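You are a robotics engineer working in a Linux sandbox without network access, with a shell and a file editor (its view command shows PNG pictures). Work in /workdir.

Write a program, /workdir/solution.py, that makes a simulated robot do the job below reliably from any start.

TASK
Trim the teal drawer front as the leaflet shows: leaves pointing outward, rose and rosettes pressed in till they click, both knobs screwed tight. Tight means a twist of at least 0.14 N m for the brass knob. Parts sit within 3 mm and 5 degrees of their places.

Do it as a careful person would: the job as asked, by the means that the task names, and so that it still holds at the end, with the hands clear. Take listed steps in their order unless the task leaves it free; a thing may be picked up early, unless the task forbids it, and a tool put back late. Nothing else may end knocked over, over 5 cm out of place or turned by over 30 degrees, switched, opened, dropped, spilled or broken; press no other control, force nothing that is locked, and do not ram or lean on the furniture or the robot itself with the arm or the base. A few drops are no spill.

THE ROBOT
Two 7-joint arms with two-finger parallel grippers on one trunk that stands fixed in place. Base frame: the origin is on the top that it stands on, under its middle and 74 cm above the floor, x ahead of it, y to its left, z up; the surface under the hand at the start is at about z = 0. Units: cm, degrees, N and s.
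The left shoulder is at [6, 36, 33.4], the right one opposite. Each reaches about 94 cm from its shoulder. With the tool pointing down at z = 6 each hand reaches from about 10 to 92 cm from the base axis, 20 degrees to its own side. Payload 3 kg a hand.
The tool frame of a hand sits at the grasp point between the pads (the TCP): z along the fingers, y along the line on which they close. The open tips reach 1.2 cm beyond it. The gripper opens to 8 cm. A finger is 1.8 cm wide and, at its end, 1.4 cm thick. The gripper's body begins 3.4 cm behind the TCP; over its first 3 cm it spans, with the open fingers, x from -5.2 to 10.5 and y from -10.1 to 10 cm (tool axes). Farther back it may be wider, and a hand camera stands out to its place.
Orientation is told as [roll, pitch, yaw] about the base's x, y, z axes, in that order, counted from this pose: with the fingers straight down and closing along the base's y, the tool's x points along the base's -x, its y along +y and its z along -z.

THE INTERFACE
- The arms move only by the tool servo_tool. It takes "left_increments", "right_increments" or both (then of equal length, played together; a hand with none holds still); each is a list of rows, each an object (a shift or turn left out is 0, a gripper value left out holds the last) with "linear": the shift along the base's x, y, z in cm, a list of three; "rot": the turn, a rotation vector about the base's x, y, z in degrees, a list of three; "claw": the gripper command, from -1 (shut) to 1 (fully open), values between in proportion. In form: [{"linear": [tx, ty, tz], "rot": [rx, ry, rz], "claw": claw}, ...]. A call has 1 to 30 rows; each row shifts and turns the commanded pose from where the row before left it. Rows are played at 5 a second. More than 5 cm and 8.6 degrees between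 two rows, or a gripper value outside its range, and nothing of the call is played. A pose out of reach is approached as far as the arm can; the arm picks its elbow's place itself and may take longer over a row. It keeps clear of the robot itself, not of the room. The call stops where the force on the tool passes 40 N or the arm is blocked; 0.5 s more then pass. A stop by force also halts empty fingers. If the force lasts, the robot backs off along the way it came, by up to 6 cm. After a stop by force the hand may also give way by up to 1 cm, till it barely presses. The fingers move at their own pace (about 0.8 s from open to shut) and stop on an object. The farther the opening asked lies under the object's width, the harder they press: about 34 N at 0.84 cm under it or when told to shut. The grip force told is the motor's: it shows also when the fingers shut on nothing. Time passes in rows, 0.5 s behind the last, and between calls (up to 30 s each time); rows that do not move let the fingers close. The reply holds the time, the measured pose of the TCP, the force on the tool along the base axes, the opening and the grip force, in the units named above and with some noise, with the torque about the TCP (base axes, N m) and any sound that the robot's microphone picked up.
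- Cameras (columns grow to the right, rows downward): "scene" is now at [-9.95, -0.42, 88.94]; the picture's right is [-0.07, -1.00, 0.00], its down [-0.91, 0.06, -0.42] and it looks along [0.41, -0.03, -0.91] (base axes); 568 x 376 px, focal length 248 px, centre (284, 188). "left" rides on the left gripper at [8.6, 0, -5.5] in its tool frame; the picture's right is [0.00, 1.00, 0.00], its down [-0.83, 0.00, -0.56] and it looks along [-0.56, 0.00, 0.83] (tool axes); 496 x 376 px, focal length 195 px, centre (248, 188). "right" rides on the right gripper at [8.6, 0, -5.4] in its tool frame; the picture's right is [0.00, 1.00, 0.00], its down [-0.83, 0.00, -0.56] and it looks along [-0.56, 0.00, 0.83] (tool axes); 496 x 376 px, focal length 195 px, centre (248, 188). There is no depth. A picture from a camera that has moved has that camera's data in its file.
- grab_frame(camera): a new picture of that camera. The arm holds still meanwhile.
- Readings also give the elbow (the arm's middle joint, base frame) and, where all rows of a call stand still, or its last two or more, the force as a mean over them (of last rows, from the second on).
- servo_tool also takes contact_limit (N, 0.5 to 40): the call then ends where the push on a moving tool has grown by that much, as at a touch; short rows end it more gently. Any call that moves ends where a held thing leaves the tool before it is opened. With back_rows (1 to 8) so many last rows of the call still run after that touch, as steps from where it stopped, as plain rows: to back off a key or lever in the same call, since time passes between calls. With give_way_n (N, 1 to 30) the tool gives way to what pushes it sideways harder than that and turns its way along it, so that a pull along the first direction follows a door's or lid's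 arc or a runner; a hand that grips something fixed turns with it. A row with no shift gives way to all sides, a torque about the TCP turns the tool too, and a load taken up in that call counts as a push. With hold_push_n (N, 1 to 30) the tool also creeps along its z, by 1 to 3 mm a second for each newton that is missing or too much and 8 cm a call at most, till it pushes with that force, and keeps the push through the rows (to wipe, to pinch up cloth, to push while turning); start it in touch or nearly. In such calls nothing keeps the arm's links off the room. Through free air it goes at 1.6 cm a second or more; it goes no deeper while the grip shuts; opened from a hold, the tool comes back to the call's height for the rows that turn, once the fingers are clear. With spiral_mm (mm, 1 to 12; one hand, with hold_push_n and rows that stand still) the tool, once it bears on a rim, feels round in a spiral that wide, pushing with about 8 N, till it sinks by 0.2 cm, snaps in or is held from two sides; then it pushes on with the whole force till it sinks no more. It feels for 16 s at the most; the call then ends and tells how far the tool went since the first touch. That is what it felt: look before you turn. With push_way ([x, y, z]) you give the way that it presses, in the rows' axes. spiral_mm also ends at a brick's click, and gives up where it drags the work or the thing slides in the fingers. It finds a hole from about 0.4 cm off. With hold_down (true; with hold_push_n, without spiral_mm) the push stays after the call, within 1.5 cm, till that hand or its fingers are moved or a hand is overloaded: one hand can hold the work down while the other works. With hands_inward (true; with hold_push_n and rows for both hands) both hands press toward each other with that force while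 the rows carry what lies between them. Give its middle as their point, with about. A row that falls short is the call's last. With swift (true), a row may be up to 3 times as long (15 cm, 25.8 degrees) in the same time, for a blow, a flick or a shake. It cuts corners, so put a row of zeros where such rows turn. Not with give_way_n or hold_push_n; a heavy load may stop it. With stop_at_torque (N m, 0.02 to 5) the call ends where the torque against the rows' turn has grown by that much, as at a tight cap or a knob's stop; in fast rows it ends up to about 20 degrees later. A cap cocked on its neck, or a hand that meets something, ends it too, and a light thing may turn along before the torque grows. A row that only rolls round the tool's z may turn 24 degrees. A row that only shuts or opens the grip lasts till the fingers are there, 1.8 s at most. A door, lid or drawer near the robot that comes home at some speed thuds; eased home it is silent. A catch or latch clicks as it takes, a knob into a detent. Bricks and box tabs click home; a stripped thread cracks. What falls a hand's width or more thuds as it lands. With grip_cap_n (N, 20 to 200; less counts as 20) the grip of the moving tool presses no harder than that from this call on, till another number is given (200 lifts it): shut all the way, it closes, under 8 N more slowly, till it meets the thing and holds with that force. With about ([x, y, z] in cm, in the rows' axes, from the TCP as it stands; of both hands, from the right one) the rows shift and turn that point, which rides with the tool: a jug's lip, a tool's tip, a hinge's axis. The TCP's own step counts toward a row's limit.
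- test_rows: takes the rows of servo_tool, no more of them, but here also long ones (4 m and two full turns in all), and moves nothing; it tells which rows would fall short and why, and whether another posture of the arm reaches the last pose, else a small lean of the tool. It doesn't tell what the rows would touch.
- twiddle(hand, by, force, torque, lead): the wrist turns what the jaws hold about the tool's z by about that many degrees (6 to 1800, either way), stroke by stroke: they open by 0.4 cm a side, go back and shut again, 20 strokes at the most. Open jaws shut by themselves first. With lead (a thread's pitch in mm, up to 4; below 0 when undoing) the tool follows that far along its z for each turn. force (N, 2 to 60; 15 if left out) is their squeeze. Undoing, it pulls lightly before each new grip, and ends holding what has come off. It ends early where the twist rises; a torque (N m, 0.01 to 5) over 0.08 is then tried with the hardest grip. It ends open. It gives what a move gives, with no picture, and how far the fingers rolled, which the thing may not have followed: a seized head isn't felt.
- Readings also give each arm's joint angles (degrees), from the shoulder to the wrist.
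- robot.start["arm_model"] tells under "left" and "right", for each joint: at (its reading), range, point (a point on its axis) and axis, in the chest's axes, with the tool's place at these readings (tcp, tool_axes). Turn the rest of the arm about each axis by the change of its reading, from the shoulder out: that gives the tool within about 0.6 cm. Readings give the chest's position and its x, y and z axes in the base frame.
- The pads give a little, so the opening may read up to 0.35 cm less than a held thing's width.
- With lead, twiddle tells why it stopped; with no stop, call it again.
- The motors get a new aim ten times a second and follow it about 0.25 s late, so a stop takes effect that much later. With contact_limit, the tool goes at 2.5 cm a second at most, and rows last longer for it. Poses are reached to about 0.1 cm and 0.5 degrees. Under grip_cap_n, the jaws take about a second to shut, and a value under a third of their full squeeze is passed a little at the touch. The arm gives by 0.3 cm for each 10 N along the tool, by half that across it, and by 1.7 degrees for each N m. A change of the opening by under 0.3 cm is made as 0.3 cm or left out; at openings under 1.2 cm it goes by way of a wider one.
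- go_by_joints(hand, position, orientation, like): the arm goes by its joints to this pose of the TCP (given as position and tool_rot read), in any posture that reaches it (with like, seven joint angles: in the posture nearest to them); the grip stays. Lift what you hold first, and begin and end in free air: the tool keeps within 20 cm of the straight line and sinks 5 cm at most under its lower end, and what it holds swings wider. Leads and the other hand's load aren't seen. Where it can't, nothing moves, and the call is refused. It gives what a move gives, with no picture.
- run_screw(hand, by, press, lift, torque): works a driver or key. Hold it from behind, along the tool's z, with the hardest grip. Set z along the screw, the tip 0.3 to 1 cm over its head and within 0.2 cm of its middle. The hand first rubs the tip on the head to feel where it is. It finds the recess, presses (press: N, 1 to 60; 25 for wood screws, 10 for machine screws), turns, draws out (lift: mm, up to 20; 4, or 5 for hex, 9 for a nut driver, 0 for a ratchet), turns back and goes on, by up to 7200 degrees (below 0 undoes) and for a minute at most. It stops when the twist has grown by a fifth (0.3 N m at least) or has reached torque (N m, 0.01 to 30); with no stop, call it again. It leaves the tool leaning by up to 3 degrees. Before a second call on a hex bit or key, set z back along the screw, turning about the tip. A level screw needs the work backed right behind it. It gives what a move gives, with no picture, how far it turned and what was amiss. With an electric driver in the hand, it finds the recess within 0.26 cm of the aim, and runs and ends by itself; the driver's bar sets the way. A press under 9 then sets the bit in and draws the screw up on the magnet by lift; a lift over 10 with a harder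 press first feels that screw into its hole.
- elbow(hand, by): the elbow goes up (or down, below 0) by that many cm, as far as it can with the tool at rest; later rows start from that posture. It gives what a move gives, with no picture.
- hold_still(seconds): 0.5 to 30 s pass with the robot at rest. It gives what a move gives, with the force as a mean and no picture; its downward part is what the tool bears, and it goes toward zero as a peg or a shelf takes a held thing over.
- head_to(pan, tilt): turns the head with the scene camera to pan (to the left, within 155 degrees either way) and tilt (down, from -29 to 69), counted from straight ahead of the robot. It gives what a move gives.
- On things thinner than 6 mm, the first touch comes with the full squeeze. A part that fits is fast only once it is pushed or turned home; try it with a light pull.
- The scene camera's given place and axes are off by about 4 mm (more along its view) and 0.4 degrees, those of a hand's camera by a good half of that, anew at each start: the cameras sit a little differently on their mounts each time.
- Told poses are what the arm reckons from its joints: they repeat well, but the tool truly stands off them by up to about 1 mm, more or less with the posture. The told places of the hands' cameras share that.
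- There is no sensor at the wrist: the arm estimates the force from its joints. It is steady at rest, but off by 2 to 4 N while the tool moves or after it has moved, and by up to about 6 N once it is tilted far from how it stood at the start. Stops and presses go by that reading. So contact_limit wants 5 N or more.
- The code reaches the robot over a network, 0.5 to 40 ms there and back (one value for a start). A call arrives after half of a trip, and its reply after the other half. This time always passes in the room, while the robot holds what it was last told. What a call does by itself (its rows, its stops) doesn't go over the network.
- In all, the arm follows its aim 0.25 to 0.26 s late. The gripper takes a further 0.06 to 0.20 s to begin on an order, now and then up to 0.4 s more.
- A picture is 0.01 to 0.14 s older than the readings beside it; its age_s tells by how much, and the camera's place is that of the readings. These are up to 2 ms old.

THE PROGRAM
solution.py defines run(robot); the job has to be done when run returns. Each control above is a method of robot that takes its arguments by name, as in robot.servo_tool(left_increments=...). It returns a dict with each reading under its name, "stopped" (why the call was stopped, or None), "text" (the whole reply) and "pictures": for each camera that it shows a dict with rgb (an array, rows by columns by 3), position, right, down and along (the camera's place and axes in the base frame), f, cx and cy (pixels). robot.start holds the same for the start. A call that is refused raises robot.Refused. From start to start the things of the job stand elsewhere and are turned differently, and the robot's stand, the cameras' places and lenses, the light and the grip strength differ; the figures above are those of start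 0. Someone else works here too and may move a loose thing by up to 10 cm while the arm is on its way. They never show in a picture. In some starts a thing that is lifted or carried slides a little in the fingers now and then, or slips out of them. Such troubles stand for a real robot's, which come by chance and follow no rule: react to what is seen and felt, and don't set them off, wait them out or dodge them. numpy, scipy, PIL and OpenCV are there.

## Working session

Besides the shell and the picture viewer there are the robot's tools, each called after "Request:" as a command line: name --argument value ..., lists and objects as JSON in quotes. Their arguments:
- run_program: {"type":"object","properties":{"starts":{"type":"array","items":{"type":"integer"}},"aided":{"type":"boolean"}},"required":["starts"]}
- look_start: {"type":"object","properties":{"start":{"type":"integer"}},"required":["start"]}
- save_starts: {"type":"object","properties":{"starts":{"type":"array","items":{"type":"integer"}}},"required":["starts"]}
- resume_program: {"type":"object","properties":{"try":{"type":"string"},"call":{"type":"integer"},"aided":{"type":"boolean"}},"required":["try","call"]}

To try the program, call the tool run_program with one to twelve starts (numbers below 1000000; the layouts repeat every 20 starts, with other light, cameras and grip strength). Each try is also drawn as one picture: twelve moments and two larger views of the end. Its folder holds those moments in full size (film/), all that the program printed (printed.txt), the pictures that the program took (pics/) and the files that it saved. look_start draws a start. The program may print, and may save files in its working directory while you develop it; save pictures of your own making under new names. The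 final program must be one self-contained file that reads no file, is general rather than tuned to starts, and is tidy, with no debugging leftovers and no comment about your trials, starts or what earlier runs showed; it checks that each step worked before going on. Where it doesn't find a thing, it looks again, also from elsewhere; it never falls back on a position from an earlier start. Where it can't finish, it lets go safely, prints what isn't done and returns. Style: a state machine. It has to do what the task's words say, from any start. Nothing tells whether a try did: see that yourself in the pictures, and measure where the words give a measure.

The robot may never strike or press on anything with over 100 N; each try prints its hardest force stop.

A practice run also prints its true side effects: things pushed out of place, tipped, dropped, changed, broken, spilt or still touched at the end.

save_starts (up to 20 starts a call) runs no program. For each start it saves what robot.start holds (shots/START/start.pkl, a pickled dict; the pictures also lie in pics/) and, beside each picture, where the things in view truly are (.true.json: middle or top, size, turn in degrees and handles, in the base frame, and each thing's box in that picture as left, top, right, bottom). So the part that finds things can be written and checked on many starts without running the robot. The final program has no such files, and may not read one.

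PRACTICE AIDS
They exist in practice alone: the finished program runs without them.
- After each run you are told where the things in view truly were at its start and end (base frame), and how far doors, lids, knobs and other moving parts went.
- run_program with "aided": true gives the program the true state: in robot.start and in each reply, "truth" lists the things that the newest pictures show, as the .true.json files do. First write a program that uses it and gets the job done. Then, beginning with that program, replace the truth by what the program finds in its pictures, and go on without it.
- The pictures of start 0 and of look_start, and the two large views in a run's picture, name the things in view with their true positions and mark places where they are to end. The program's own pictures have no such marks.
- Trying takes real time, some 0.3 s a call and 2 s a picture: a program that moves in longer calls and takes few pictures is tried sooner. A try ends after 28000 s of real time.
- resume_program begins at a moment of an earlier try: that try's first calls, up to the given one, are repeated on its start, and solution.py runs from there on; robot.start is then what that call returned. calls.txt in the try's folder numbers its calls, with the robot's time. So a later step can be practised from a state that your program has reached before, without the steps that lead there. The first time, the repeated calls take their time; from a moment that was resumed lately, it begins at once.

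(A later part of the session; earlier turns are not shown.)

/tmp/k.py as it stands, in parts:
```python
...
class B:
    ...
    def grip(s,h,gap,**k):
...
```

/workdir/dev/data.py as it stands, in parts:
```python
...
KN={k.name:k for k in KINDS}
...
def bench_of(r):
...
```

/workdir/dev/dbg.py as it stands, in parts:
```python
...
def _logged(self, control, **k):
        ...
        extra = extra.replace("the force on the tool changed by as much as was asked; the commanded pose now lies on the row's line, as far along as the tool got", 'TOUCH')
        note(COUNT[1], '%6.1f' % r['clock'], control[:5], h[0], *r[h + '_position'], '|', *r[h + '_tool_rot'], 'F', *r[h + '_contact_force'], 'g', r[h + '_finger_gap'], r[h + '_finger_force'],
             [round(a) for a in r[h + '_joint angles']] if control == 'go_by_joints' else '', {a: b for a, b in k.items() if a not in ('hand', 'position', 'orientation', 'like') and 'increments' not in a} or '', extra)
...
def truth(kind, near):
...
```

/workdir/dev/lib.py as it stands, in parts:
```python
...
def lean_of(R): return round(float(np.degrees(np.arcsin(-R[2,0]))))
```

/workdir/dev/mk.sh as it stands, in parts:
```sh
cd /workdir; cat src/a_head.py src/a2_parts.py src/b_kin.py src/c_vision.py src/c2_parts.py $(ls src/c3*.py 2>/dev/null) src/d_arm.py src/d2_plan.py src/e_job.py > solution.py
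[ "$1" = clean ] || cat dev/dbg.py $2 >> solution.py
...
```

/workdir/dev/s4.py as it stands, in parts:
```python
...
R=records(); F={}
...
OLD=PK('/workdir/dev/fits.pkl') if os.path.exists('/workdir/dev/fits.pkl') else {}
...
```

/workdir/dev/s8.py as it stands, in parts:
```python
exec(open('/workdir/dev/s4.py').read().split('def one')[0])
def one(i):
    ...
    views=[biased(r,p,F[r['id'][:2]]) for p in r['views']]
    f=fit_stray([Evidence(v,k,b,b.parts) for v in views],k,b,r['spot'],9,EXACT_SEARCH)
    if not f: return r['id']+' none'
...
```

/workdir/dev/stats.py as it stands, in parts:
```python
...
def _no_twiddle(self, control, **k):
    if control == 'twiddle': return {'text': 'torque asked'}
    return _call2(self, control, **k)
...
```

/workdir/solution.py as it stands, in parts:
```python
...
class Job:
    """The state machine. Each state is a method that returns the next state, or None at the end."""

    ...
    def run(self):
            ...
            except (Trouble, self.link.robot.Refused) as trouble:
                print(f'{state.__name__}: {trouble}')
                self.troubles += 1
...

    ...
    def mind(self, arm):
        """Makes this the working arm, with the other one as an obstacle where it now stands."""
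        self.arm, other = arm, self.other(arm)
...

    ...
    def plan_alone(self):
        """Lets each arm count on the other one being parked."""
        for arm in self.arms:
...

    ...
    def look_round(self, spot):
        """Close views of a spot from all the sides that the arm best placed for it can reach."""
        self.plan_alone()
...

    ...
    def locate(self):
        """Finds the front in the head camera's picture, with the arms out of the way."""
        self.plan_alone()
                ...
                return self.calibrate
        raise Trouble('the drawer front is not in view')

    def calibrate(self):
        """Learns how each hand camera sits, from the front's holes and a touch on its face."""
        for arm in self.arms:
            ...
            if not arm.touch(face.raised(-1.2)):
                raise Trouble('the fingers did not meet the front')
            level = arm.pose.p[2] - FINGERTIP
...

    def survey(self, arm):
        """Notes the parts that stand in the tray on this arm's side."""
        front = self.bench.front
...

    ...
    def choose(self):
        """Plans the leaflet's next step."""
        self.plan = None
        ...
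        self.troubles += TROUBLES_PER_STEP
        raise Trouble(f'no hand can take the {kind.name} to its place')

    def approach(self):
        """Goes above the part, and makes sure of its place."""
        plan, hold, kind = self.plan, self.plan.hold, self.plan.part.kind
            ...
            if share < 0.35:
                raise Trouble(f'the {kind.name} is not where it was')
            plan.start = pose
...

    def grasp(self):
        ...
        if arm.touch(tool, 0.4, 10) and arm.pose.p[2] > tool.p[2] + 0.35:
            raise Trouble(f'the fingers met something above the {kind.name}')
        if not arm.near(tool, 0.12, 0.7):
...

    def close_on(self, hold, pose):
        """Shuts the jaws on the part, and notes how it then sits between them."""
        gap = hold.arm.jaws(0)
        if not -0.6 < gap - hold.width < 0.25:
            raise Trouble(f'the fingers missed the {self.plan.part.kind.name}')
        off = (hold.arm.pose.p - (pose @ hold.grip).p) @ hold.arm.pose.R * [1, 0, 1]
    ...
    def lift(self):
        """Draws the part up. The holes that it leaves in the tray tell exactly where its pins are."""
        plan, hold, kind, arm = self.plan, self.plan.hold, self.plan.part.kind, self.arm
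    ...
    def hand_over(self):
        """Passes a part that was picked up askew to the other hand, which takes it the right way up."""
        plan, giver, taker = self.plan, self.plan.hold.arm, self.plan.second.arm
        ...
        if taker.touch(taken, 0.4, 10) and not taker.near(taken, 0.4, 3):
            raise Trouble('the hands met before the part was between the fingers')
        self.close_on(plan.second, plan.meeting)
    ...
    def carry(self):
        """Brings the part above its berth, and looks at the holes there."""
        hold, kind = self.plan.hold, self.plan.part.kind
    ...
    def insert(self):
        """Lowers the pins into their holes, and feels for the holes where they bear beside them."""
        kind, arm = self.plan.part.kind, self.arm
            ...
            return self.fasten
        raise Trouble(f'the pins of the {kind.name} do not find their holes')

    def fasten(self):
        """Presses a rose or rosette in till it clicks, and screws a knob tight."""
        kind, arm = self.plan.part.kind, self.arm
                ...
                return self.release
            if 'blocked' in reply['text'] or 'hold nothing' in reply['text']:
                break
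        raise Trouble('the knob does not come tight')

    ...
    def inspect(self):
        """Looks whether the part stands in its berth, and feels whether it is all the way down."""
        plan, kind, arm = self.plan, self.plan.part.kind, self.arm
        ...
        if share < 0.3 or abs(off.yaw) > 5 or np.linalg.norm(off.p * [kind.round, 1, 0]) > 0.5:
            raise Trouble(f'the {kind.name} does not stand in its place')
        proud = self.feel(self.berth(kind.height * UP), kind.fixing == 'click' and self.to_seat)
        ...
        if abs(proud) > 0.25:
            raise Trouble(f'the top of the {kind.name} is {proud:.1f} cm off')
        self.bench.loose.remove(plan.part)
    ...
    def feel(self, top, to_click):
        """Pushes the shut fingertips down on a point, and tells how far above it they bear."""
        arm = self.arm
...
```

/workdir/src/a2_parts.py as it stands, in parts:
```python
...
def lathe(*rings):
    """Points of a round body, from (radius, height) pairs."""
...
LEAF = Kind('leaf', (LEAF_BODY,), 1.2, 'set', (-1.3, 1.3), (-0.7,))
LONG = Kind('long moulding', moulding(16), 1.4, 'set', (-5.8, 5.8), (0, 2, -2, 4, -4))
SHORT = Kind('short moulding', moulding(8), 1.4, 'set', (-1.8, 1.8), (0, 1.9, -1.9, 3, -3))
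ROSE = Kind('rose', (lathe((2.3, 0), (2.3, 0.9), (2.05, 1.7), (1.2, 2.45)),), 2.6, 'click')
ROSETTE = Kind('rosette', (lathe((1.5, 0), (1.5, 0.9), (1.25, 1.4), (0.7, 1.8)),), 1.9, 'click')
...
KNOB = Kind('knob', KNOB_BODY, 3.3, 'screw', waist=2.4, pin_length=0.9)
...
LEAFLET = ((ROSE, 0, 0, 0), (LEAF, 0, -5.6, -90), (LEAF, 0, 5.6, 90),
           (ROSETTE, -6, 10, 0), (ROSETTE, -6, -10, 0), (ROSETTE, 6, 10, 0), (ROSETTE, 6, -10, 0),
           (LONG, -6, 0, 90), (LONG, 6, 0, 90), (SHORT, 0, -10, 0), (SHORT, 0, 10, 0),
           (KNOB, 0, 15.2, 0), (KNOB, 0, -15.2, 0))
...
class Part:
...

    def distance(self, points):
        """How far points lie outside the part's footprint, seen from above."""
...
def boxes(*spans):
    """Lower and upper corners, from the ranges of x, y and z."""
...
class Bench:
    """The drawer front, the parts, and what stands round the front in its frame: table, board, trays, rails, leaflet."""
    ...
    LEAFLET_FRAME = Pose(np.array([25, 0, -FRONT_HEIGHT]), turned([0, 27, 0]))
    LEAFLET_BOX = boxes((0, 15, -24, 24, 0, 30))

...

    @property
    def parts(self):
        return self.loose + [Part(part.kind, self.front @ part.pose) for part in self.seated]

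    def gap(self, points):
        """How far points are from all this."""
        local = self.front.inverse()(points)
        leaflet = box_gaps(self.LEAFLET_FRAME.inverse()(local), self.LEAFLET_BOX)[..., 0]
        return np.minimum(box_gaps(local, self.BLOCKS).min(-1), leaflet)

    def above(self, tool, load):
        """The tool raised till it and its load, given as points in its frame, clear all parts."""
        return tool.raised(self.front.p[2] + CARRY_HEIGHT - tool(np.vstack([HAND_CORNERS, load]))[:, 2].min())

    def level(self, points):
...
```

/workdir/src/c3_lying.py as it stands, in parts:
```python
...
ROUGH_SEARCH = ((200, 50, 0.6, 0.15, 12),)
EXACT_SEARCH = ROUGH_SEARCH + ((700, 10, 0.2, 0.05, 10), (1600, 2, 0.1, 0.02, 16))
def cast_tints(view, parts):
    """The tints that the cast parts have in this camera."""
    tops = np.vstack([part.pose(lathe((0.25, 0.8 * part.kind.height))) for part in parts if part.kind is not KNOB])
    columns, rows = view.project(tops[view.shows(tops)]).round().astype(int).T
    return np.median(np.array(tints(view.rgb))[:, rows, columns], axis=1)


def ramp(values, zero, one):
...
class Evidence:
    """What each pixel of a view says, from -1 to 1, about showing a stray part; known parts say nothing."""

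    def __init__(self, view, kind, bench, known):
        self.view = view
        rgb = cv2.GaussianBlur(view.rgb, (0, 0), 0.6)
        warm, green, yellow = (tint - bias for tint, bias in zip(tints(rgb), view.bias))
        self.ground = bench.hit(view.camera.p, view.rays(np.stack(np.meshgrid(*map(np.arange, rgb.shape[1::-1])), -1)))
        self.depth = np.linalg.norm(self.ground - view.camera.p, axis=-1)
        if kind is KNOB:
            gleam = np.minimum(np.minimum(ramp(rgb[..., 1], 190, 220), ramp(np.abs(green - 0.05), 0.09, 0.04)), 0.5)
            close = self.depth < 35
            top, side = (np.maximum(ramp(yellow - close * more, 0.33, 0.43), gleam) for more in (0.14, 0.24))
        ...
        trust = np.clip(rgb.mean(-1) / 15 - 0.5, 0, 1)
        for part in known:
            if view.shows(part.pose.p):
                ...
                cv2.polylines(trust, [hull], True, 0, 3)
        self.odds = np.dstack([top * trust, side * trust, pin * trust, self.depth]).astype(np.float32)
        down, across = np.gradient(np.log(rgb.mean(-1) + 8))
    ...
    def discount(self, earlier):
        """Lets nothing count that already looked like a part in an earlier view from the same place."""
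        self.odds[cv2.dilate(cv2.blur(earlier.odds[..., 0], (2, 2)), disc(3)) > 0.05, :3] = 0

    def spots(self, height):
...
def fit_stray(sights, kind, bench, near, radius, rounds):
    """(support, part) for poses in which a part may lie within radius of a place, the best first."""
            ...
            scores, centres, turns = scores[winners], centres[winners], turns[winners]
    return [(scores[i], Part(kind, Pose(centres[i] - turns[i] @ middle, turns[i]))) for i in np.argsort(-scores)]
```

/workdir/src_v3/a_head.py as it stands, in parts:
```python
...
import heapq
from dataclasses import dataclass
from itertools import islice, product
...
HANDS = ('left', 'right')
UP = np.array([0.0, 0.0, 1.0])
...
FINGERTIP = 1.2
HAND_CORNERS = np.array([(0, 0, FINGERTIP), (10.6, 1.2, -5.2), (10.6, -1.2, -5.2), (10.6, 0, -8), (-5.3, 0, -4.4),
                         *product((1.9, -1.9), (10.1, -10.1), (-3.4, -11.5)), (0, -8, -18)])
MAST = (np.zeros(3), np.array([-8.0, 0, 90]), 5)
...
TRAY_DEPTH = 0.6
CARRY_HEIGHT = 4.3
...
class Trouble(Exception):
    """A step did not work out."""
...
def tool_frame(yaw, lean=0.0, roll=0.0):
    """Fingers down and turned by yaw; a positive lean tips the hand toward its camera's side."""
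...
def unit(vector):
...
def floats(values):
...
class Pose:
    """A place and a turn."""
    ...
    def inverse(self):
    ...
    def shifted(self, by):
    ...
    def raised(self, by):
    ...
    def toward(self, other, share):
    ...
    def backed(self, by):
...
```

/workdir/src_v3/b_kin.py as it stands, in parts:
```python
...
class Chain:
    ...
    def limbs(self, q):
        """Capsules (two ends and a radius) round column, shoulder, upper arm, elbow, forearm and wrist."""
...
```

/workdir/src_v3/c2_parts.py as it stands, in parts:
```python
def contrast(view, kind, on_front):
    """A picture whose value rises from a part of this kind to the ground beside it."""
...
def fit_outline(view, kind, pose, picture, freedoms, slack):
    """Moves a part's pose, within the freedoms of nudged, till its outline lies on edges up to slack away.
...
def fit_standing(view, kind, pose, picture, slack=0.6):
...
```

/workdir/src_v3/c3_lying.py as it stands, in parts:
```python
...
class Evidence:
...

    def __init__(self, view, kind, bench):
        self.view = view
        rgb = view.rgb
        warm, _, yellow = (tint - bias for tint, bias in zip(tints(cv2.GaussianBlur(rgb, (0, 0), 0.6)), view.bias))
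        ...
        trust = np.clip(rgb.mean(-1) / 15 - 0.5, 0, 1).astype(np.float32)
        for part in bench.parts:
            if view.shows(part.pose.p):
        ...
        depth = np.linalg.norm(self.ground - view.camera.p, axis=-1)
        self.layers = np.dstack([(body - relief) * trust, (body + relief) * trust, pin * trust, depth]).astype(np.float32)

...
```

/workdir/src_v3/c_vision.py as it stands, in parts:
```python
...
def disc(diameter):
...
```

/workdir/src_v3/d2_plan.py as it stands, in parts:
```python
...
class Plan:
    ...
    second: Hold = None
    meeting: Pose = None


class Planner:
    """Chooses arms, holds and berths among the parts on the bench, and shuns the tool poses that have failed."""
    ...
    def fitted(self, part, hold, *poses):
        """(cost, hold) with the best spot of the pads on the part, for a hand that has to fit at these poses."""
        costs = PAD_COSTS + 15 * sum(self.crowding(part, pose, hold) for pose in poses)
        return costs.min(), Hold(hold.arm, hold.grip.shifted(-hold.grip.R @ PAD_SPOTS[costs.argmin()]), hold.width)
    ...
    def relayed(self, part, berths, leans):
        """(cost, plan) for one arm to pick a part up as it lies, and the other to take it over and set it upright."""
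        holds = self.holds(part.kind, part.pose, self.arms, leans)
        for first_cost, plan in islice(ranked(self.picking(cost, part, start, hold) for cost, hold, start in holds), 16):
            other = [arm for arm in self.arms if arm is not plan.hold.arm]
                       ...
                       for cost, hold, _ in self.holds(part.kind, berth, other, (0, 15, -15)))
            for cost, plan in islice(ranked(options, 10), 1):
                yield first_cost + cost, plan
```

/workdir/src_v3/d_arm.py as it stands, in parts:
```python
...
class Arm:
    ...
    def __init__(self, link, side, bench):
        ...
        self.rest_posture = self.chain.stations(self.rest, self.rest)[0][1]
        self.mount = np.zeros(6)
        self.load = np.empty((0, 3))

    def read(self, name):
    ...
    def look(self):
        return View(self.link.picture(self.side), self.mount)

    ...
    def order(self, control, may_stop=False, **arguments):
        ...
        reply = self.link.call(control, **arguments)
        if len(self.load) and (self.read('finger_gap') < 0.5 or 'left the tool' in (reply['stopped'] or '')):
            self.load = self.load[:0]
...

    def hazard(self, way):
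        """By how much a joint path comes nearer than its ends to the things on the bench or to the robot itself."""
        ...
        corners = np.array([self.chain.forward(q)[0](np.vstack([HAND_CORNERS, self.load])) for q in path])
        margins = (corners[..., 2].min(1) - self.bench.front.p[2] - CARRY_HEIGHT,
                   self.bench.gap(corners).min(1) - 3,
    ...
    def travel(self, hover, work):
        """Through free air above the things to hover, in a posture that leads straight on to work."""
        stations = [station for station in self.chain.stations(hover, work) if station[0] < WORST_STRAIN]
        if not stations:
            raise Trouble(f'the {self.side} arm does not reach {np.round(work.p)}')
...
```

```bash
cd /workdir && python3 - <<'E'
def sub(f,*pairs):
    s=open(f).read()
    for a,b in pairs:
        assert s.count(a)==1,(f,a,s.count(a))
        s=s.replace(a,b)
    open(f,'w').write(s)
sub('src/c3_lying.py',
("    def __init__(self, view, kind, bench, known):\n        self.view = view\n","    def __init__(self, view, kind, bench):\n        self.view, self.kind, self.bench = view, kind, bench\n"),
("        for part in known:","        for part in bench.parts:"),
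('''        """Lets nothing count that already looked like a part in an earlier view from the same place."""
        self.odds[cv2.dilate(cv2.blur(earlier.odds[..., 0], (2, 2)), disc(3)) > 0.05, :3] = 0
''','''        """Outside the trays, lets nothing count that looked like a part in an earlier view from the same place."""
        before = cv2.dilate(cv2.blur(Evidence(earlier, self.kind, self.bench).odds[..., 0], (2, 2)), disc(3))
        trays = np.abs(self.ground[..., 2] - self.bench.front.p[2] + TRAY_DEPTH) < 0.03
        self.odds[(before > 0.05) & ~trays, :3] = 0
        return self
'''),
("        self.depth = np.linalg.norm","        depth = np.linalg.norm"),("close = self.depth < 35","close = depth < 35"),("pin * trust, self.depth]","pin * trust, depth]"),
('''    columns, rows = view.project(tops[view.shows(tops)]).round().astype(int).T
''','''    columns, rows = view.project(tops[view.shows(tops)]).round().astype(int).T
    if not len(rows):
        raise Trouble('no cast part is in view')
'''),
("    tops = np.vstack([part.pose(lathe((0.25, 0.8 * part.kind.height))) for part in parts if part.kind is not KNOB])\n",
 "    tops = [part.pose(lathe((0.25, 0.8 * part.kind.height))) for part in parts if part.kind is not KNOB]\n    tops = np.reshape(tops, (-1, 3))\n"),
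("    return [(scores[i], Part(kind, Pose(centres[i] - turns[i] @ middle, turns[i]))) for i in np.argsort(-scores)]\n",
'''    if kind.round:
        level = unit(np.cross(turns[..., 2], UP) + [0, 1e-6, 0])
        turns = np.stack([np.cross(level, turns[..., 2]), level, turns[..., 2]], axis=-1)
    return [(scores[i], Part(kind, Pose(centres[i] - turns[i] @ middle, turns[i]))) for i in np.argsort(-scores)]
'''))
sub('src/a2_parts.py',
("boxes((0, 15, -24, 24, 0, 30))","boxes((-0.5, 15, -24, 24, -2, 30))"),
('''    def distance(self, points):''','''    @property
    def centre(self):
        return self.pose(self.kind.height / 2 * UP)

    @property
    def upright(self):
        return self.pose.R[2, 2] > 0.99

    def sits_in(self, berth):
        """Whether the pins are in the holes that they take at this pose."""
        off = self.pose(self.kind.pin_roots) - berth(self.kind.pin_roots)
        return self.pose.R[2, 2] > 0.97 and (np.abs(off) < [0.45, 0.45, self.kind.pin_length - 0.3]).all()

    def distance(self, points):'''),
('''    def gap(self, points):''','''    @property
    def ceiling(self):
        """The height above which things can be carried about."""
        return max([self.front.p[2] + CARRY_HEIGHT] + [part.centre[2] + 2.4 for part in self.loose])

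    def gap(self, points):'''),
("tool.raised(self.front.p[2] + CARRY_HEIGHT - tool(","tool.raised(self.ceiling - tool("))
sub('src/d_arm.py',
("        self.mount = np.zeros(6)\n        self.load = np.empty((0, 3))\n","        self.mount, self.bias = np.zeros(6), np.zeros(3)\n        self.load = np.empty((0, 3))\n        self.aim = self.rest\n"),
("View(self.link.picture(self.side), self.mount)","View(self.link.picture(self.side), self.mount, self.bias)"),
("corners[..., 2].min(1) - self.bench.front.p[2] - CARRY_HEIGHT,","corners[..., 2].min(1) - self.bench.ceiling,"),
('''straight on to work."""
        stations =''','''straight on to work."""
        self.aim = work
        stations ='''),
('''    def hazard(self, way):''','''    def withdraw(self, opening):
        """Lets go and backs out till the hand is above the parts; opens wider where the fingers catch."""
        out = UP if self.pose.R[2, 2] < -0.6 else -self.pose.R[:, 2]
        for more in (0, 1, 2):
            self.jaws(opening + more)
            if not self.touch(self.pose.shifted(2 * out), 0.5, 12):
                return self.move(self.pose.shifted(out * max(3, self.bench.above(self.pose, self.load).p[2] - self.pose.p[2])))
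        raise Trouble(f'the {self.side} hand does not come free')

    def hazard(self, way):'''))
sub('src/d2_plan.py',
("        costs = PAD_COSTS + 15 *","        costs = PAD_COSTS + 20 * np.abs(PAD_SPOTS[:, 0]) * (part.kind is KNOB)\n        costs += 15 *"),
("    meeting: Pose = None\n","    meeting: Pose = None\n    to_seat: bool = False\n    in_place: bool = False\n"),
('''        holds = self.holds(part.kind, part.pose, self.arms, leans)
''','''        holds, found = self.holds(part.kind, part.pose, self.arms, leans), []
'''),
('''            for cost, plan in islice(ranked(options, 10), 1):
                yield first_cost + cost, plan
''','''            found += [(first_cost + cost, whole) for cost, whole in islice(ranked(options, 10), 1)]
        yield from sorted(found, key=lambda option: option[0])
'''))
for f in ('dev/s4.py','dev/s8.py','dev/s6.py'):
    s=open(f).read().replace(',b,b.parts)',',b)'); open(f,'w').write(s)
E
cat > src/e_job.py <<'E'
# ---------------------------------------------------------------- the job

KNOB_TORQUE = 0.2
TROUBLES_PER_STEP = 9
UPRIGHT_LEANS = (0, 8, -8, 15, -15, 25, -25)
LYING_LEANS = (0, 10, -10, 20, -20, 28, -30, -37, -44)
ENOUGH_SUPPORT = {KNOB: 0.38, LONG: 0.68, SHORT: 0.68, LEAF: 0.85, ROSE: 0.85, ROSETTE: 0.85}
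HIDING_PLACES = ((-13, 0, -2), (-11, 22, -1), (-11, -22, -1), (2, 36, 0), (2, -36, 0), (17, 20, -1), (17, -20, -1))


class Job:
    """The state machine. Each state is a method that returns the next state, or None at the end."""

    def __init__(self, robot):
        self.link = Link(robot)
        self.bench = Bench()
        self.arms = [Arm(self.link, side, self.bench) for side in HANDS]
        self.planner = Planner(self.arms, self.bench)
        self.todo = [Part(kind, Pose.upright((x, y, 0), yaw)) for kind, x, y, yaw in LEAFLET]
        self.left_out, self.homes, self.reference, self.suspects = [], [], [], []
        self.arm = self.arms[0]
        self.plan = self.clue = None
        self.troubles = self.snaps_before = 0
        self.lift_out = self.reviewed = False

    def run(self):
        state = self.locate
        while state and self.troubles < 2 * TROUBLES_PER_STEP:
            try:
                state = state()
            except (Trouble, self.link.robot.Refused) as trouble:
                print(f'{state.__name__}: {trouble}')
                self.troubles += 1
                state = self.recover
        for part in self.left_out + self.todo:
            print(f'Not done: the {part.kind.name} at {floats(part.pose.p[:2])} cm from the middle of the front.')

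    # ---- helpers

    def other(self, arm):
        return self.arms[arm is self.arms[0]]

    def mind(self, arm):
        """Makes this the working arm, with the other one as an obstacle where it now stands."""
        self.arm, other = arm, self.other(arm)
        arm.chain.obstacles = [MAST] + other.chain.limbs(other.posture)

    def park(self, arm):
        self.mind(arm)
        arm.park()

    def travel(self, arm, hover, work=None):
        self.park(self.other(arm))
        self.mind(arm)
        arm.travel(hover, work or hover.raised(-1))

    def plan_alone(self):
        """Lets each arm count on the other one being parked."""
        for arm in self.arms:
            arm.chain.obstacles = [MAST] + self.other(arm).chain.limbs(self.other(arm).rest_posture)

    def track(self, view):
        """Keeps the seat of the part in work in step with the front, which has some play."""
        before = self.bench.front
        self.bench.front = track_front(view, before, self.plan.berth.p) or before
        self.plan.berth = self.bench.front @ before.inverse() @ self.plan.berth

    def overview(self):
        """The whole bench, as the head and the two parked hands see it."""
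        for arm in self.arms:
            self.park(arm)
            arm.jaws(8)
        return [View(self.link.picture('scene'))] + [arm.look() for arm in self.arms]

    def look_round(self, spot):
        """Close views of a spot from all the sides that the arm best placed for it can reach."""
        self.plan_alone()
        tours = []
        for arm in self.arms:
            stops = []
            for yaw in (-135, -45, 45, 135):
                tools = (arm.facing(spot, tool_frame(yaw + off, lean), 13)
                         for lean, off in product((22, 8, -10), (0, 25, -25)))
                tools = (max(tool, self.bench.above(tool, arm.load).raised(1), key=lambda pose: pose.p[2]) for tool in tools)
                stops += islice((tool for tool in tools if self.bench.gap(tool(HAND_CORNERS)).min() > 2
                                 and self.planner.station(arm, tool, tool.raised(-1))[0] < 4), 1)
            tours.append((sum(2 + tool.R[2, 0] for tool in stops), arm, stops))
        _, arm, stops = max(tours, key=lambda tour: tour[0])
        views = []
        for tool in stops:
            with suppress(Trouble):
                self.travel(arm, tool)
                views.append(arm.look())
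        return views

    # ---- getting ready

    def locate(self):
        """Finds the front in the head camera's picture, with the arms out of the way."""
        self.plan_alone()
        for arm in self.arms:
            arm.move(arm.rest, 3)
        for pan, tilt in ((0, 65), (0, 55), (20, 65), (-20, 65)):
            self.link.call('head_to', pan=pan, tilt=tilt)
            front = find_front(View(self.link.picture('scene')))
            if front:
                self.bench.front, self.bench.loose = front, []
                self.planner.known.clear()
                return self.calibrate
        raise Trouble('the drawer front is not in view')

    def calibrate(self):
        """Learns how each hand camera sits, from the front's holes and a touch on its face."""
        for arm in self.arms:
            pictures = []
            for place, yaw in (((4, 0, 14), 0), ((0, -2 * arm.sign, 11), -90 * arm.sign), ((-3, 0, 12), 180)):
                self.travel(arm, self.bench.front @ Pose(np.array(place, float), tool_frame(yaw)))
                pictures.append(arm.look().picture)
            _, self.bench.front = calibrate(pictures, self.bench.front)
            face = self.bench.front @ Pose(np.array([3, 0, FINGERTIP]), tool_frame(180))
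            arm.jaws(2)
            arm.move(face.raised(1.2), 1.5)
            if not arm.touch(face.raised(-1.2)):
                raise Trouble('the fingers did not meet the front')
            level = arm.pose.p[2] - FINGERTIP
            arm.move(face.raised(7))
            arm.mount, self.bench.front = calibrate(pictures, self.bench.front, level)
            arm.jaws(8)
            self.survey(arm)
        return self.memorise

    def survey(self, arm):
        """Notes the parts that stand in the tray on this arm's side."""
        front = self.bench.front
        for x, y, z in ((6, 31, 15), (8, 28, 13), (5, 34, 17)):
            self.travel(arm, front @ Pose(np.array([x, y * arm.sign, z], float), tool_frame(0, -25)))
            for part in find_parts(arm.look(), front((2, 31 * arm.sign, -TRAY_DEPTH))):
                if all(other.distance(part.pose.p)[0] > 0.3 for other in self.bench.loose):
                    self.bench.loose.append(Part(part.kind, Pose(part.pose.p, front.R)) if part.kind.round else part)
            stocked = [part for part in self.bench.loose if (front.inverse()(part.pose.p)[1] > 0) == (arm.sign > 0)]
            if len(stocked) >= sum(part.kind.round == stocked[0].kind.round for part in self.todo if stocked) > 0:
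                return

    def memorise(self):
        """Keeps the parts' places in the trays, and an overview against which a stray part will stand out."""
        self.homes = list(self.bench.loose)
        views = self.overview()
        for view in views:
            view.bias = cast_tints(view, self.homes)
        for arm, view in zip(self.arms, views[1:]):
            arm.bias = view.bias
        self.reference = views
        return self.choose

    # ---- one part

    def choose(self):
        """Plans the leaflet's next step."""
        self.plan = None
        if not self.reference:
            return self.locate if self.troubles < TROUBLES_PER_STEP else self.finish
        if not self.todo:
            return self.finish if self.reviewed else self.review
        if self.troubles >= TROUBLES_PER_STEP:
            self.left_out.append(self.todo.pop(0))
            self.troubles = 0
            return self.choose
        kind = self.todo[0].kind
        parts = [part for part in self.bench.loose if part.kind is kind]
        if len(parts) < sum(part.kind is kind for part in self.todo):
            return self.search
        self.plan_alone()
        least = np.inf
        for detour, plans, traits in self.ways(parts):
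            cost, plan = next(plans, (np.inf, None)) if detour < least else (np.inf, None)
            if detour + cost < least:
                least, self.plan = detour + cost, replace(plan, **traits)
        note('COST', round(least, 1))
        if self.plan:
            return self.approach
        self.troubles += TROUBLES_PER_STEP - 1
        raise Trouble(f'no hand can take the {kind.name} to its place')

    def ways(self, parts):
        """(cost of the detour, plans, their traits) for the ways to get on with the step. A stray part comes first."""
        kind, seat = self.todo[0].kind, self.bench.front @ self.todo[0].pose
        strays = [part for part in parts if part not in self.homes]
        turns = (0, 180) if kind in (LONG, SHORT) else range(0, 360, 45) if strays and kind.round else (0,)
        seats = [seat @ Pose.upright((0, 0, 0), turn) for turn in turns]
        arms = [arm for arm in self.arms if kind is not KNOB or arm.sign * self.todo[0].pose.p[1] < 0]
        leans = (0,) if kind is KNOB else UPRIGHT_LEANS
        vacant = [home.pose @ Pose.upright((0, 0, 0), turn) for turn in turns
                  for home in self.homes if home.kind is kind and home not in parts]
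        for stray in strays:
            for berth in islice(filter(stray.sits_in, seats), not self.lift_out):
                stray.pose = berth
                yield 0, self.planner.direct([stray], [berth], arms, leans), dict(to_seat=True, in_place=True)
                return
            if stray.upright and kind is not KNOB:
                yield 0, self.planner.direct([stray], seats, arms, leans), dict(to_seat=True)
            yield 4, self.planner.direct([stray], vacant, self.arms, LYING_LEANS), {}
            yield 6, self.planner.relayed(stray, vacant, LYING_LEANS), {}
        stock = [part for part in parts if part in self.homes]
        yield 30 * len(strays), self.planner.direct(stock, seats, arms, leans), dict(to_seat=True)

    def approach(self):
        """Goes above the part, and makes sure of its place."""
        plan, hold, kind = self.plan, self.plan.hold, self.plan.part.kind
        self.clue, self.snaps_before = plan.part.centre, self.link.snaps
        hold.arm.jaws(hold.width + JAW_ROOM)
        self.travel(hold.arm, hold.hover(kind, plan.start), plan.start @ hold.grip)
        if plan.part in self.homes:
            view = hold.arm.look()
            freedoms = (0, 1) if kind.round else (0, 1, 5) if kind is LEAF else (1, 5)
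            pose, share = fit_outline(view, kind, plan.start, contrast(view, kind, False), freedoms, 0.6)
            note('HOVER', (pose.p - plan.start.p).round(2), round(pose.yaw, 1), round(share, 2))
            if share < 0.35:
                raise Trouble(f'the {kind.name} is not where it was')
            plan.start = pose
        return self.inspect if plan.in_place and kind is not KNOB else self.grasp

    def grasp(self):
        plan, hold, kind, arm = self.plan, self.plan.hold, self.plan.part.kind, self.arm
        tool = plan.start @ hold.grip
        arm.settle(tool.raised(plan.start(kind.corners)[:, 2].max() - tool.p[2] + FINGERTIP + 0.8))
        if arm.touch(tool, 0.4, 10) and arm.pose.p[2] > tool.p[2] + 0.35:
            raise Trouble(f'the fingers met something above the {kind.name}')
        if not arm.near(tool, 0.12, 0.7):
            arm.touch(arm.pose.toward(tool, 0.5), 0.4, 10)
        self.close_on(hold, plan.start)
        return self.fasten if plan.in_place else self.lift

    def close_on(self, hold, pose):
        """Shuts the jaws on the part, and notes how it then sits between them."""
        gap = hold.arm.jaws(0)
        if not -0.6 < gap - hold.width < 0.35:
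            raise Trouble(f'the fingers missed the {self.plan.part.kind.name}')
        off = (hold.arm.pose.p - (pose @ hold.grip).p) @ hold.arm.pose.R * [1, 0, 1]
        hold.grip = hold.grip.shifted(hold.grip.R @ off)
        hold.arm.load = hold.load(self.plan.part.kind)

    def lift(self):
        """Draws the part up. The holes that it leaves in the tray tell exactly where its pins are."""
        plan, hold, kind, arm = self.plan, self.plan.hold, self.plan.part.kind, self.arm
        if arm.touch(arm.pose.raised(1.2), 0.3, 15):
            raise Trouble(f'the {kind.name} does not come up')
        hover = hold.hover(kind, plan.start)
        arm.move(hover)
        if plan.part not in self.homes:
            return self.hand_over if plan.second else self.carry
        if kind in (LONG, SHORT):
            arm.move(hover.shifted(2.2 * hover.R[:, 1]))
        holes = find_holes(arm.look(), plan.start.p, kind.length / 2 + 1.5, False)
        offsets = (holes[:, None] - plan.start(kind.pin_roots)).reshape(-1, 3)
        offsets = offsets[np.linalg.norm(offsets, axis=1) < 0.75]
        note('HOLES', offsets.round(2).tolist())
        if len(offsets):
            along = hold.grip.R[:, 0] * [1, 1, 0]
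            hold.grip = hold.grip.shifted(-unit(along) * (offsets.mean(0) @ plan.start.R @ unit(along)))
            plan.part.pose = plan.start = plan.start.shifted(offsets.mean(0))
        return self.carry

    def hand_over(self):
        """Passes a part that was picked up askew to the other hand, which takes it the right way up."""
        plan, giver, taker = self.plan, self.plan.hold.arm, self.plan.second.arm
        given, taken = plan.meeting @ plan.hold.grip, plan.meeting @ plan.second.grip
        self.travel(giver, given, given.backed(7))
        giver.settle(given)
        taker.jaws(plan.second.width + JAW_ROOM + 0.4)
        self.mind(taker)
        taker.travel(taken.backed(12), taken)
        taker.settle(taken.backed(3.5), 2)
        if taker.touch(taken, 0.4, 10) and not taker.near(taken, 0.4, 3):
            raise Trouble('the hands met before the part was between the fingers')
        self.close_on(plan.second, plan.meeting)
        giver.jaws(plan.hold.width + JAW_ROOM + 0.4)
        plan.start, plan.hold, plan.second = plan.berth, plan.second, None
        giver.move(given.backed(3), 0.5)
        giver.move(given.backed(12), 2)
        return self.carry

    def carry(self):
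        """Brings the part above its berth, and looks at the holes there."""
        plan, hold, kind = self.plan, self.plan.hold, self.plan.part.kind
        hover = hold.hover(kind, plan.berth)
        aside = 2.2 * hover.R[:, 1] * (plan.to_seat and kind in (LONG, SHORT))
        self.travel(hold.arm, hover.shifted(aside), plan.berth @ hold.grip)
        if plan.to_seat:
            self.track(hold.arm.look())
            hold.arm.move(hold.hover(kind, plan.berth))
        return self.insert

    def insert(self):
        """Lowers the pins into their holes, and feels for the holes where they bear beside them."""
        plan, kind, arm = self.plan, self.plan.part.kind, self.arm
        goal = plan.berth @ plan.hold.grip
        lowest = {'screw': 0.62, 'click': 0.13, 'set': 0}[kind.fixing] * plan.to_seat
        self.snaps_before = self.link.snaps
        for spiral in (4, 7):
            arm.settle(goal.raised(kind.pin_length + 0.55))
            arm.touch(goal.raised(-0.3))
            landed = arm.pose.p[2] - goal.p[2]
            note('INSERT', (arm.pose.p - goal.p).round(2))
            if landed > lowest + 0.12:
                arm.press(10, spiral_mm=spiral)
                note('SPIRAL', (arm.pose.p - goal.p).round(2))
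            height = arm.pose.p[2] - goal.p[2]
            if height < max(lowest + 0.12, kind.pin_length - 0.2, landed - 0.2):
                return self.fasten if plan.to_seat else self.release
        if plan.to_seat and kind.fixing != 'set':
            return self.fasten
        raise Trouble(f'the pins of the {kind.name} do not find their holes')

    def fasten(self):
        """Presses a rose or rosette in till it clicks, and screws a knob tight."""
        kind, arm = self.plan.part.kind, self.arm
        if kind.fixing == 'click' and self.link.snaps == self.snaps_before:
            arm.press(28, 10)
        if kind.fixing != 'screw':
            return self.release
        arm.load = arm.load[:0]
        for _ in range(5):
            reply = self.link.call('twiddle', hand=arm.side, by=1800, lead=1.0, torque=KNOB_TORQUE)
            if 'torque asked' in reply['text']:
                return self.release
            if 'blocked' in reply['text'] or 'hold nothing' in reply['text']:
                break
        raise Trouble('the knob does not come tight')

    def release(self):
        self.arm.withdraw(self.plan.hold.width + 1.0)
        return self.inspect

    def inspect(self):
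        """Looks whether the part stands in its berth, and feels whether it is all the way down."""
        plan, kind, arm = self.plan, self.plan.part.kind, self.arm
        view = arm.look()
        if plan.to_seat:
            self.track(view)
        pose, share = fit_standing(view, kind, plan.berth, contrast(view, kind, plan.to_seat))
        off = plan.berth.inverse() @ pose
        note('CHECK', off.p.round(2), round(off.yaw, 1), round(share, 2), truth(kind, pose.p))
        if share < 0.3 or abs(off.yaw) > 5 or np.linalg.norm(off.p * [kind.round, 1, 0]) > 0.5:
            raise Trouble(f'the {kind.name} does not stand in its place')
        proud = self.feel(plan.berth(kind.height * UP), kind.fixing == 'click' and plan.to_seat)
        note('FEEL', round(proud, 2))
        if abs(proud) > 0.25:
            raise Trouble(f'the top of the {kind.name} is {proud:.1f} cm off')
        self.bench.loose.remove(plan.part)
        if plan.to_seat:
            self.bench.seated.append(self.todo.pop(0))
            self.troubles = 0
        else:
            self.stock(Part(kind, plan.berth))
        return self.choose

    def feel(self, top, to_click):
        """Pushes the shut fingertips down on a point, and tells how far above it they bear."""
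        arm = self.arm
        turn = arm.pose.R
        tool = Pose(top - turn @ [0.9 * np.clip(-7 * turn[2, 0], -1, 1), 0, FINGERTIP], turn)
        arm.jaws(0)
        arm.move(tool.raised(1.1), 1.5)
        arm.touch(tool.raised(-0.6))
        if arm.pose.p[2] > tool.p[2] + 0.15 or to_click and self.link.snaps == self.snaps_before:
            arm.press(30 if to_click else 15, 8)
            arm.move(arm.pose.raised(0.6), 0.3)
            arm.touch(tool.raised(-0.6))
        proud = arm.pose.p[2] - tool.p[2]
        arm.move(self.bench.above(tool, arm.load).raised(1), 1.5)
        return proud

    def stock(self, part):
        """Notes a part that stands in a tray's holes."""
        self.homes = [home for home in self.homes if np.linalg.norm(home.pose.p - part.pose.p) > 1] + [part]
        self.bench.loose.append(part)

    # ---- when something went wrong

    def recover(self):
        """Gets the hands clear, putting a held part back first. The part that was in work then counts as lost."""
        plan, self.plan = self.plan, None
        if plan:
            self.planner.failures.append((self.arm, self.arm.aim))
            self.bench.loose.remove(plan.part)
            self.clue = np.r_[plan.hold.arm.pose.p[:2], self.bench.level(plan.hold.arm.pose.p) + 1]
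            self.lift_out = plan.in_place
        for arm in sorted(self.arms, key=lambda arm: len(arm.load)):
            self.mind(arm)
            if len(arm.load):
                if plan and self.bench.gap(arm.pose(arm.load)).min() > 2:
                    self.travel(arm, plan.hold.hover(plan.part.kind, plan.start), plan.start @ plan.hold.grip)
                arm.touch(arm.pose.raised(-arm.pose.p[2]), 0.4, 8)
            if not arm.near(arm.rest, 3, 10):
                gap = arm.read('finger_gap')
                arm.withdraw(gap + 1.2 * (gap > 0.5 and arm.read('finger_force') > 5))
        return self.choose

    def search(self):
        """Looks over the whole bench for a missing part, and lists the places where it may be."""
        kind, front = self.todo[0].kind, self.bench.front
        views = self.overview()
        views[0].bias = self.reference[0].bias
        sights = [Evidence(view, kind, self.bench).discount(earlier) for view, earlier in zip(views, self.reference)]
        fits = fit_stray(sights, kind, self.bench, front.p, 65, ROUGH_SEARCH)
        note('FOUND', [(round(support, 2), part.centre.round(1).tolist()) for support, part in fits[:3]])
        self.suspects = []
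        for spot in [part.centre for support, part in fits[:12] if support > 0.15] + [self.clue, *front(HIDING_PLACES)]:
            if spot is not None and all(np.linalg.norm(spot - other) > 6 for other in self.suspects):
                self.suspects.append(spot)
        return self.examine

    def examine(self):
        """Looks closely round the next of these places, to learn how the part lies."""
        kind, front = self.todo[0].kind, self.bench.front
        if not self.suspects:
            self.troubles += 3
            raise Trouble(f'a {kind.name} is nowhere to be seen')
        spot = self.suspects.pop(0)
        for radius in (10, 5):
            sights = [Evidence(view, kind, self.bench) for view in self.look_round(spot)]
            fits = fit_stray(sights, kind, self.bench, spot, radius, EXACT_SEARCH) if len(sights) > 1 else []
            note('EXAMINED', len(sights), [(round(support, 2), part.pose(np.array([-.25 * (kind is LEAF), 0, (kind.height - kind.pin_length) / 2])).round(2).tolist(), round(np.degrees(np.arccos(part.pose.R[2, 2])))) for support, part in fits], truth(kind, fits[0][1].centre) if fits else '')
            if not fits or fits[0][0] < ENOUGH_SUPPORT[kind] * (0.7 if radius > 5 else 1):
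                return self.examine
            support, part = fits[0]
            if support > ENOUGH_SUPPORT[kind] and np.linalg.norm(part.centre - spot) < 3.5:
                break
            spot = part.centre
        in_tray = Pose.upright((*part.pose.p[:2], front.p[2] - TRAY_DEPTH), part.pose.yaw)
        if part.sits_in(in_tray) and abs(self.bench.level(in_tray.p) - in_tray.p[2]) < 0.03:
            self.stock(Part(kind, in_tray))
        else:
            self.bench.loose.append(part)
        return self.choose

    # ---- the end

    def review(self):
        """Looks over the trimmed front; a part that has left its place goes back on the list."""
        self.reviewed, front, arm = True, self.bench.front, self.arm
        arm.jaws(8)
        self.travel(arm, arm.facing(front.p, tool_frame(0, -22), 22))
        view = arm.look()
        for seated in list(self.bench.seated):
            pose, share = fit_standing(view, seated.kind, front @ seated.pose, contrast(view, seated.kind, True))
            note('REVIEW', seated.kind.name, round(share, 2), (pose.p - front(seated.pose.p)).round(2))
            if share < 0.2:
                self.bench.seated.remove(seated)
                self.todo.append(seated)
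                self.clue = pose.p
        return self.choose

    def finish(self):
        for arm in self.arms:
            self.park(arm)


def run(robot):
    Job(robot).run()
E
sed -i 's/^from dataclasses import dataclass$/from contextlib import suppress\nfrom dataclasses import dataclass, replace/' src/a_head.py
cat > dev/p2.py <<'E'
exec(open('/workdir/dev/s4.py').read().split('def one')[0])
def note(*a): pass
exec(open('/workdir/src/e_job.py').read())
class RR(_R): Refused=KeyError
def one(i):
    r=R[i]; k=KN[r['kind']]; j=Job(RR(0)); b=j.bench; b0=bench_of(F[r['id'][:2]]); b.front=Pose(*r['front'])
    j.homes=b0.loose+[Part(ROSE,b.front@Pose.upright((2,-31,-.6),0))]
    b.loose=list(j.homes); j.reference=[1]; t=time.time()
    while True:
        p=next(p for p in b.loose if p.kind is j.todo[0].kind); b.loose.remove(p)
        if p.kind is k: break
        b.seated.append(j.todo.pop(0))
    s=Part(k,Pose(*OLD[r['id']][1:])); 
    if k.round:
        z=s.pose.R[:,2]; y=unit(np.cross(z,UP)+[0,1e-6,0]); s.pose.R=np.array([np.cross(y,z),y,z]).T
    hit=lambda P: np.linalg.norm(P.pose(P.kind.shell)[:,None]-s.pose(k.shell)[::3],axis=2).min()<.35
    b.seated=[p for p in b.seated if not hit(Part(p.kind,b.front@p.pose))]
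    for p in list(b.loose):
        if hit(p): p.pose=p.pose.shifted(np.array([0,0,-9.]))
    b.loose.append(s); C=[]
    globals()['note']=lambda *a:C.append(a[1])
    try: j.choose()
    except Trouble as e: return '%s %s t%d NONE %.0fs'%(r['id'],k.name[:7],r['target']['tilt'],time.time()-t)
    p=j.plan; T=p.start@p.hold.grip
    txt='%-5s %-7s t%3d %s cost %.1f %s%s %s lean %d roll %d w%.1f'%(r['id'],k.name[:7],r['target']['tilt'],b.front.inverse()(s.centre).round().astype(int),C[0],'seat' if p.to_seat else 'tray',' OTHER' if p.part is not s else '',p.hold.arm.side[0],lean_of(T.R),np.degrees(np.arcsin(T.R[2,1])),p.hold.width)
    h=p.second or p.hold
    txt+=' -> lean %d'%lean_of((p.berth@h.grip).R)+(' RELAY w%.1f'%h.width if p.second else '')
    return txt+' %.0fs'%(time.time()-t)
if __name__=='__main__':
    I=[i for i,r in enumerate(R) if r['target'] and r['views'] and (r['id'] in sys.argv or len(sys.argv)<2 and (r['target']['tilt']>3 or i%4==0))]
    I.sort(key=lambda i:(R[i]['kind'],R[i]['target']['tilt']))
    with Pool(2) as P:
        for t in P.imap(one,I): print(t,flush=True)
E
export OMP_NUM_THREADS=1 OPENBLAS_NUM_THREADS=1; time timeout 570 python3 dev/p2.py
```

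```text
21.12 knob    t  0 [ 18 -29   1] cost 5.0 tray r lean 10 roll 0 w3.0 -> lean 9 10s
25.10 knob    t  0 [-4 -7  2] cost 4.3 tray l lean 0 roll 0 w3.0 -> lean -4 3s
27.10 knob    t  0 [  6 -23   2] cost 4.1 tray l lean 0 roll 0 w3.0 -> lean 0 2s
24.11 knob    t 78 [ 15 -29   0] cost 8.2 tray r lean -44 roll 0 w3.0 -> lean 35 68s
26.8  knob    t 78 [-13  11  -2] cost 21.5 tray r lean 10 roll -11 w3.0 -> lean -69 99s
27.9  knob    t 78 [ 14 -27   0] cost 15.3 tray r lean -44 roll 0 w3.0 -> lean 34 88s
22.10 knob    t153 [11 -5  0] cost 7.9 tray l lean 28 roll 0 w3.0 -> lean 0 RELAY w3.0 91s
20.12 knob    t180 [ 12 -19   0] cost 6.3 tray r lean 0 roll 0 w3.0 -> lean 0 RELAY w3.0 86s
20.13 knob    t180 [ 15 -29   0] cost 6.5 tray r lean 0 roll -1 w3.0 -> lean 0 RELAY w3.0 96s
23.12 knob    t180 [  7 -34   1] cost 6.5 tray r lean 0 roll -1 w3.0 -> lean 0 RELAY w3.0 91s
25.2  leaf    t  0 [13 19  0] cost 1.7 seat l lean 0 roll 0 w2.3 -> lean 0 0s
20.2  leaf    t 39 [5 6 1] cost 7.4 tray r lean -37 roll 0 w4.9 -> lean -1 4s
23.2  leaf    t 39 [-3 12  1] cost 7.8 tray r lean 28 roll 0 w4.9 -> lean -8 5s
21.2  leaf    t 90 [ 13 -11  -1] cost 32.0 seat OTHER l lean -8 roll 0 w2.3 -> lean -8 6s
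22.3  leaf    t180 [16 23 -1] cost 8.8 tray l lean 0 roll 0 w2.3 -> lean 0 RELAY w4.9 8s
27.2  leaf    t180 [17 26 -1] cost 8.3 tray l lean 0 roll -1 w2.3 -> lean 0 RELAY w4.9 7s
26.4  long mo t  6 [13 30  0] cost 1.2 seat l lean 0 roll -1 w1.4 -> lean -5 1s
23.7  long mo t 13 [-8 23 -1] cost 8.1 tray r lean 10 roll -7 w1.4 -> lean 22 33s
21.8  long mo t 64 [ 3 22  0] cost 14.8 tray r lean 10 roll 12 w1.4 -> lean -15 RELAY w1.4 26s
25.6  long mo t 90 [ 7 27  0] cost 9.8 tray l lean 0 roll -2 w1.4 -> lean 0 RELAY w1.4 25s
27.5  long mo t 90 [-18   2  -3] cost 12.3 tray l lean -30 roll -4 w1.4 -> lean 0 RELAY w1.4 24s
21.7  long mo t 91 [-11  19  -1] cost 9.9 tray r lean 0 roll 1 w1.4 -> lean -15 RELAY w1.4 28s
20.8  long mo t130 [11 39  0] cost 14.1 tray l lean -10 roll 11 w1.4 -> lean 0 RELAY w1.4 21s
24.7  long mo t130 [-1 20 -1] cost 31.6 seat OTHER l lean 0 roll 0 w1.4 -> lean 0 30s
25.7  long mo t130 [ 2 16  1] cost 20.0 tray l lean 0 roll 12 w1.4 -> lean 0 RELAY w1.4 24s
27.6  long mo t130 [ 0 27  0] cost 18.8 tray l lean 0 roll 12 w1.4 -> lean 0 RELAY w1.4 23s
22.7  long mo t133 [ 6 20 -1] cost 20.9 tray l lean 0 roll 12 w1.4 -> lean 0 RELAY w1.4 24s
22.8  long mo t180 [ 0 31  0] cost 8.8 tray l lean 0 roll 0 w1.4 -> lean 0 RELAY w1.4 23s
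23.8  long mo t180 [ 5 34  0] cost 8.2 tray l lean 0 roll 0 w1.4 -> lean 0 RELAY w1.4 25s
20.1  rose    t  0 [  2 -12   2] cost 0.4 seat l lean 0 roll 1 w4.6 -> lean 0 2s
23.1  rose    t  0 [  2 -15   2] cost 0.4 seat l lean 0 roll -1 w4.6 -> lean 0 3s
real	9m30.016s
user	0m0.398s
sys	0m0.529s
```

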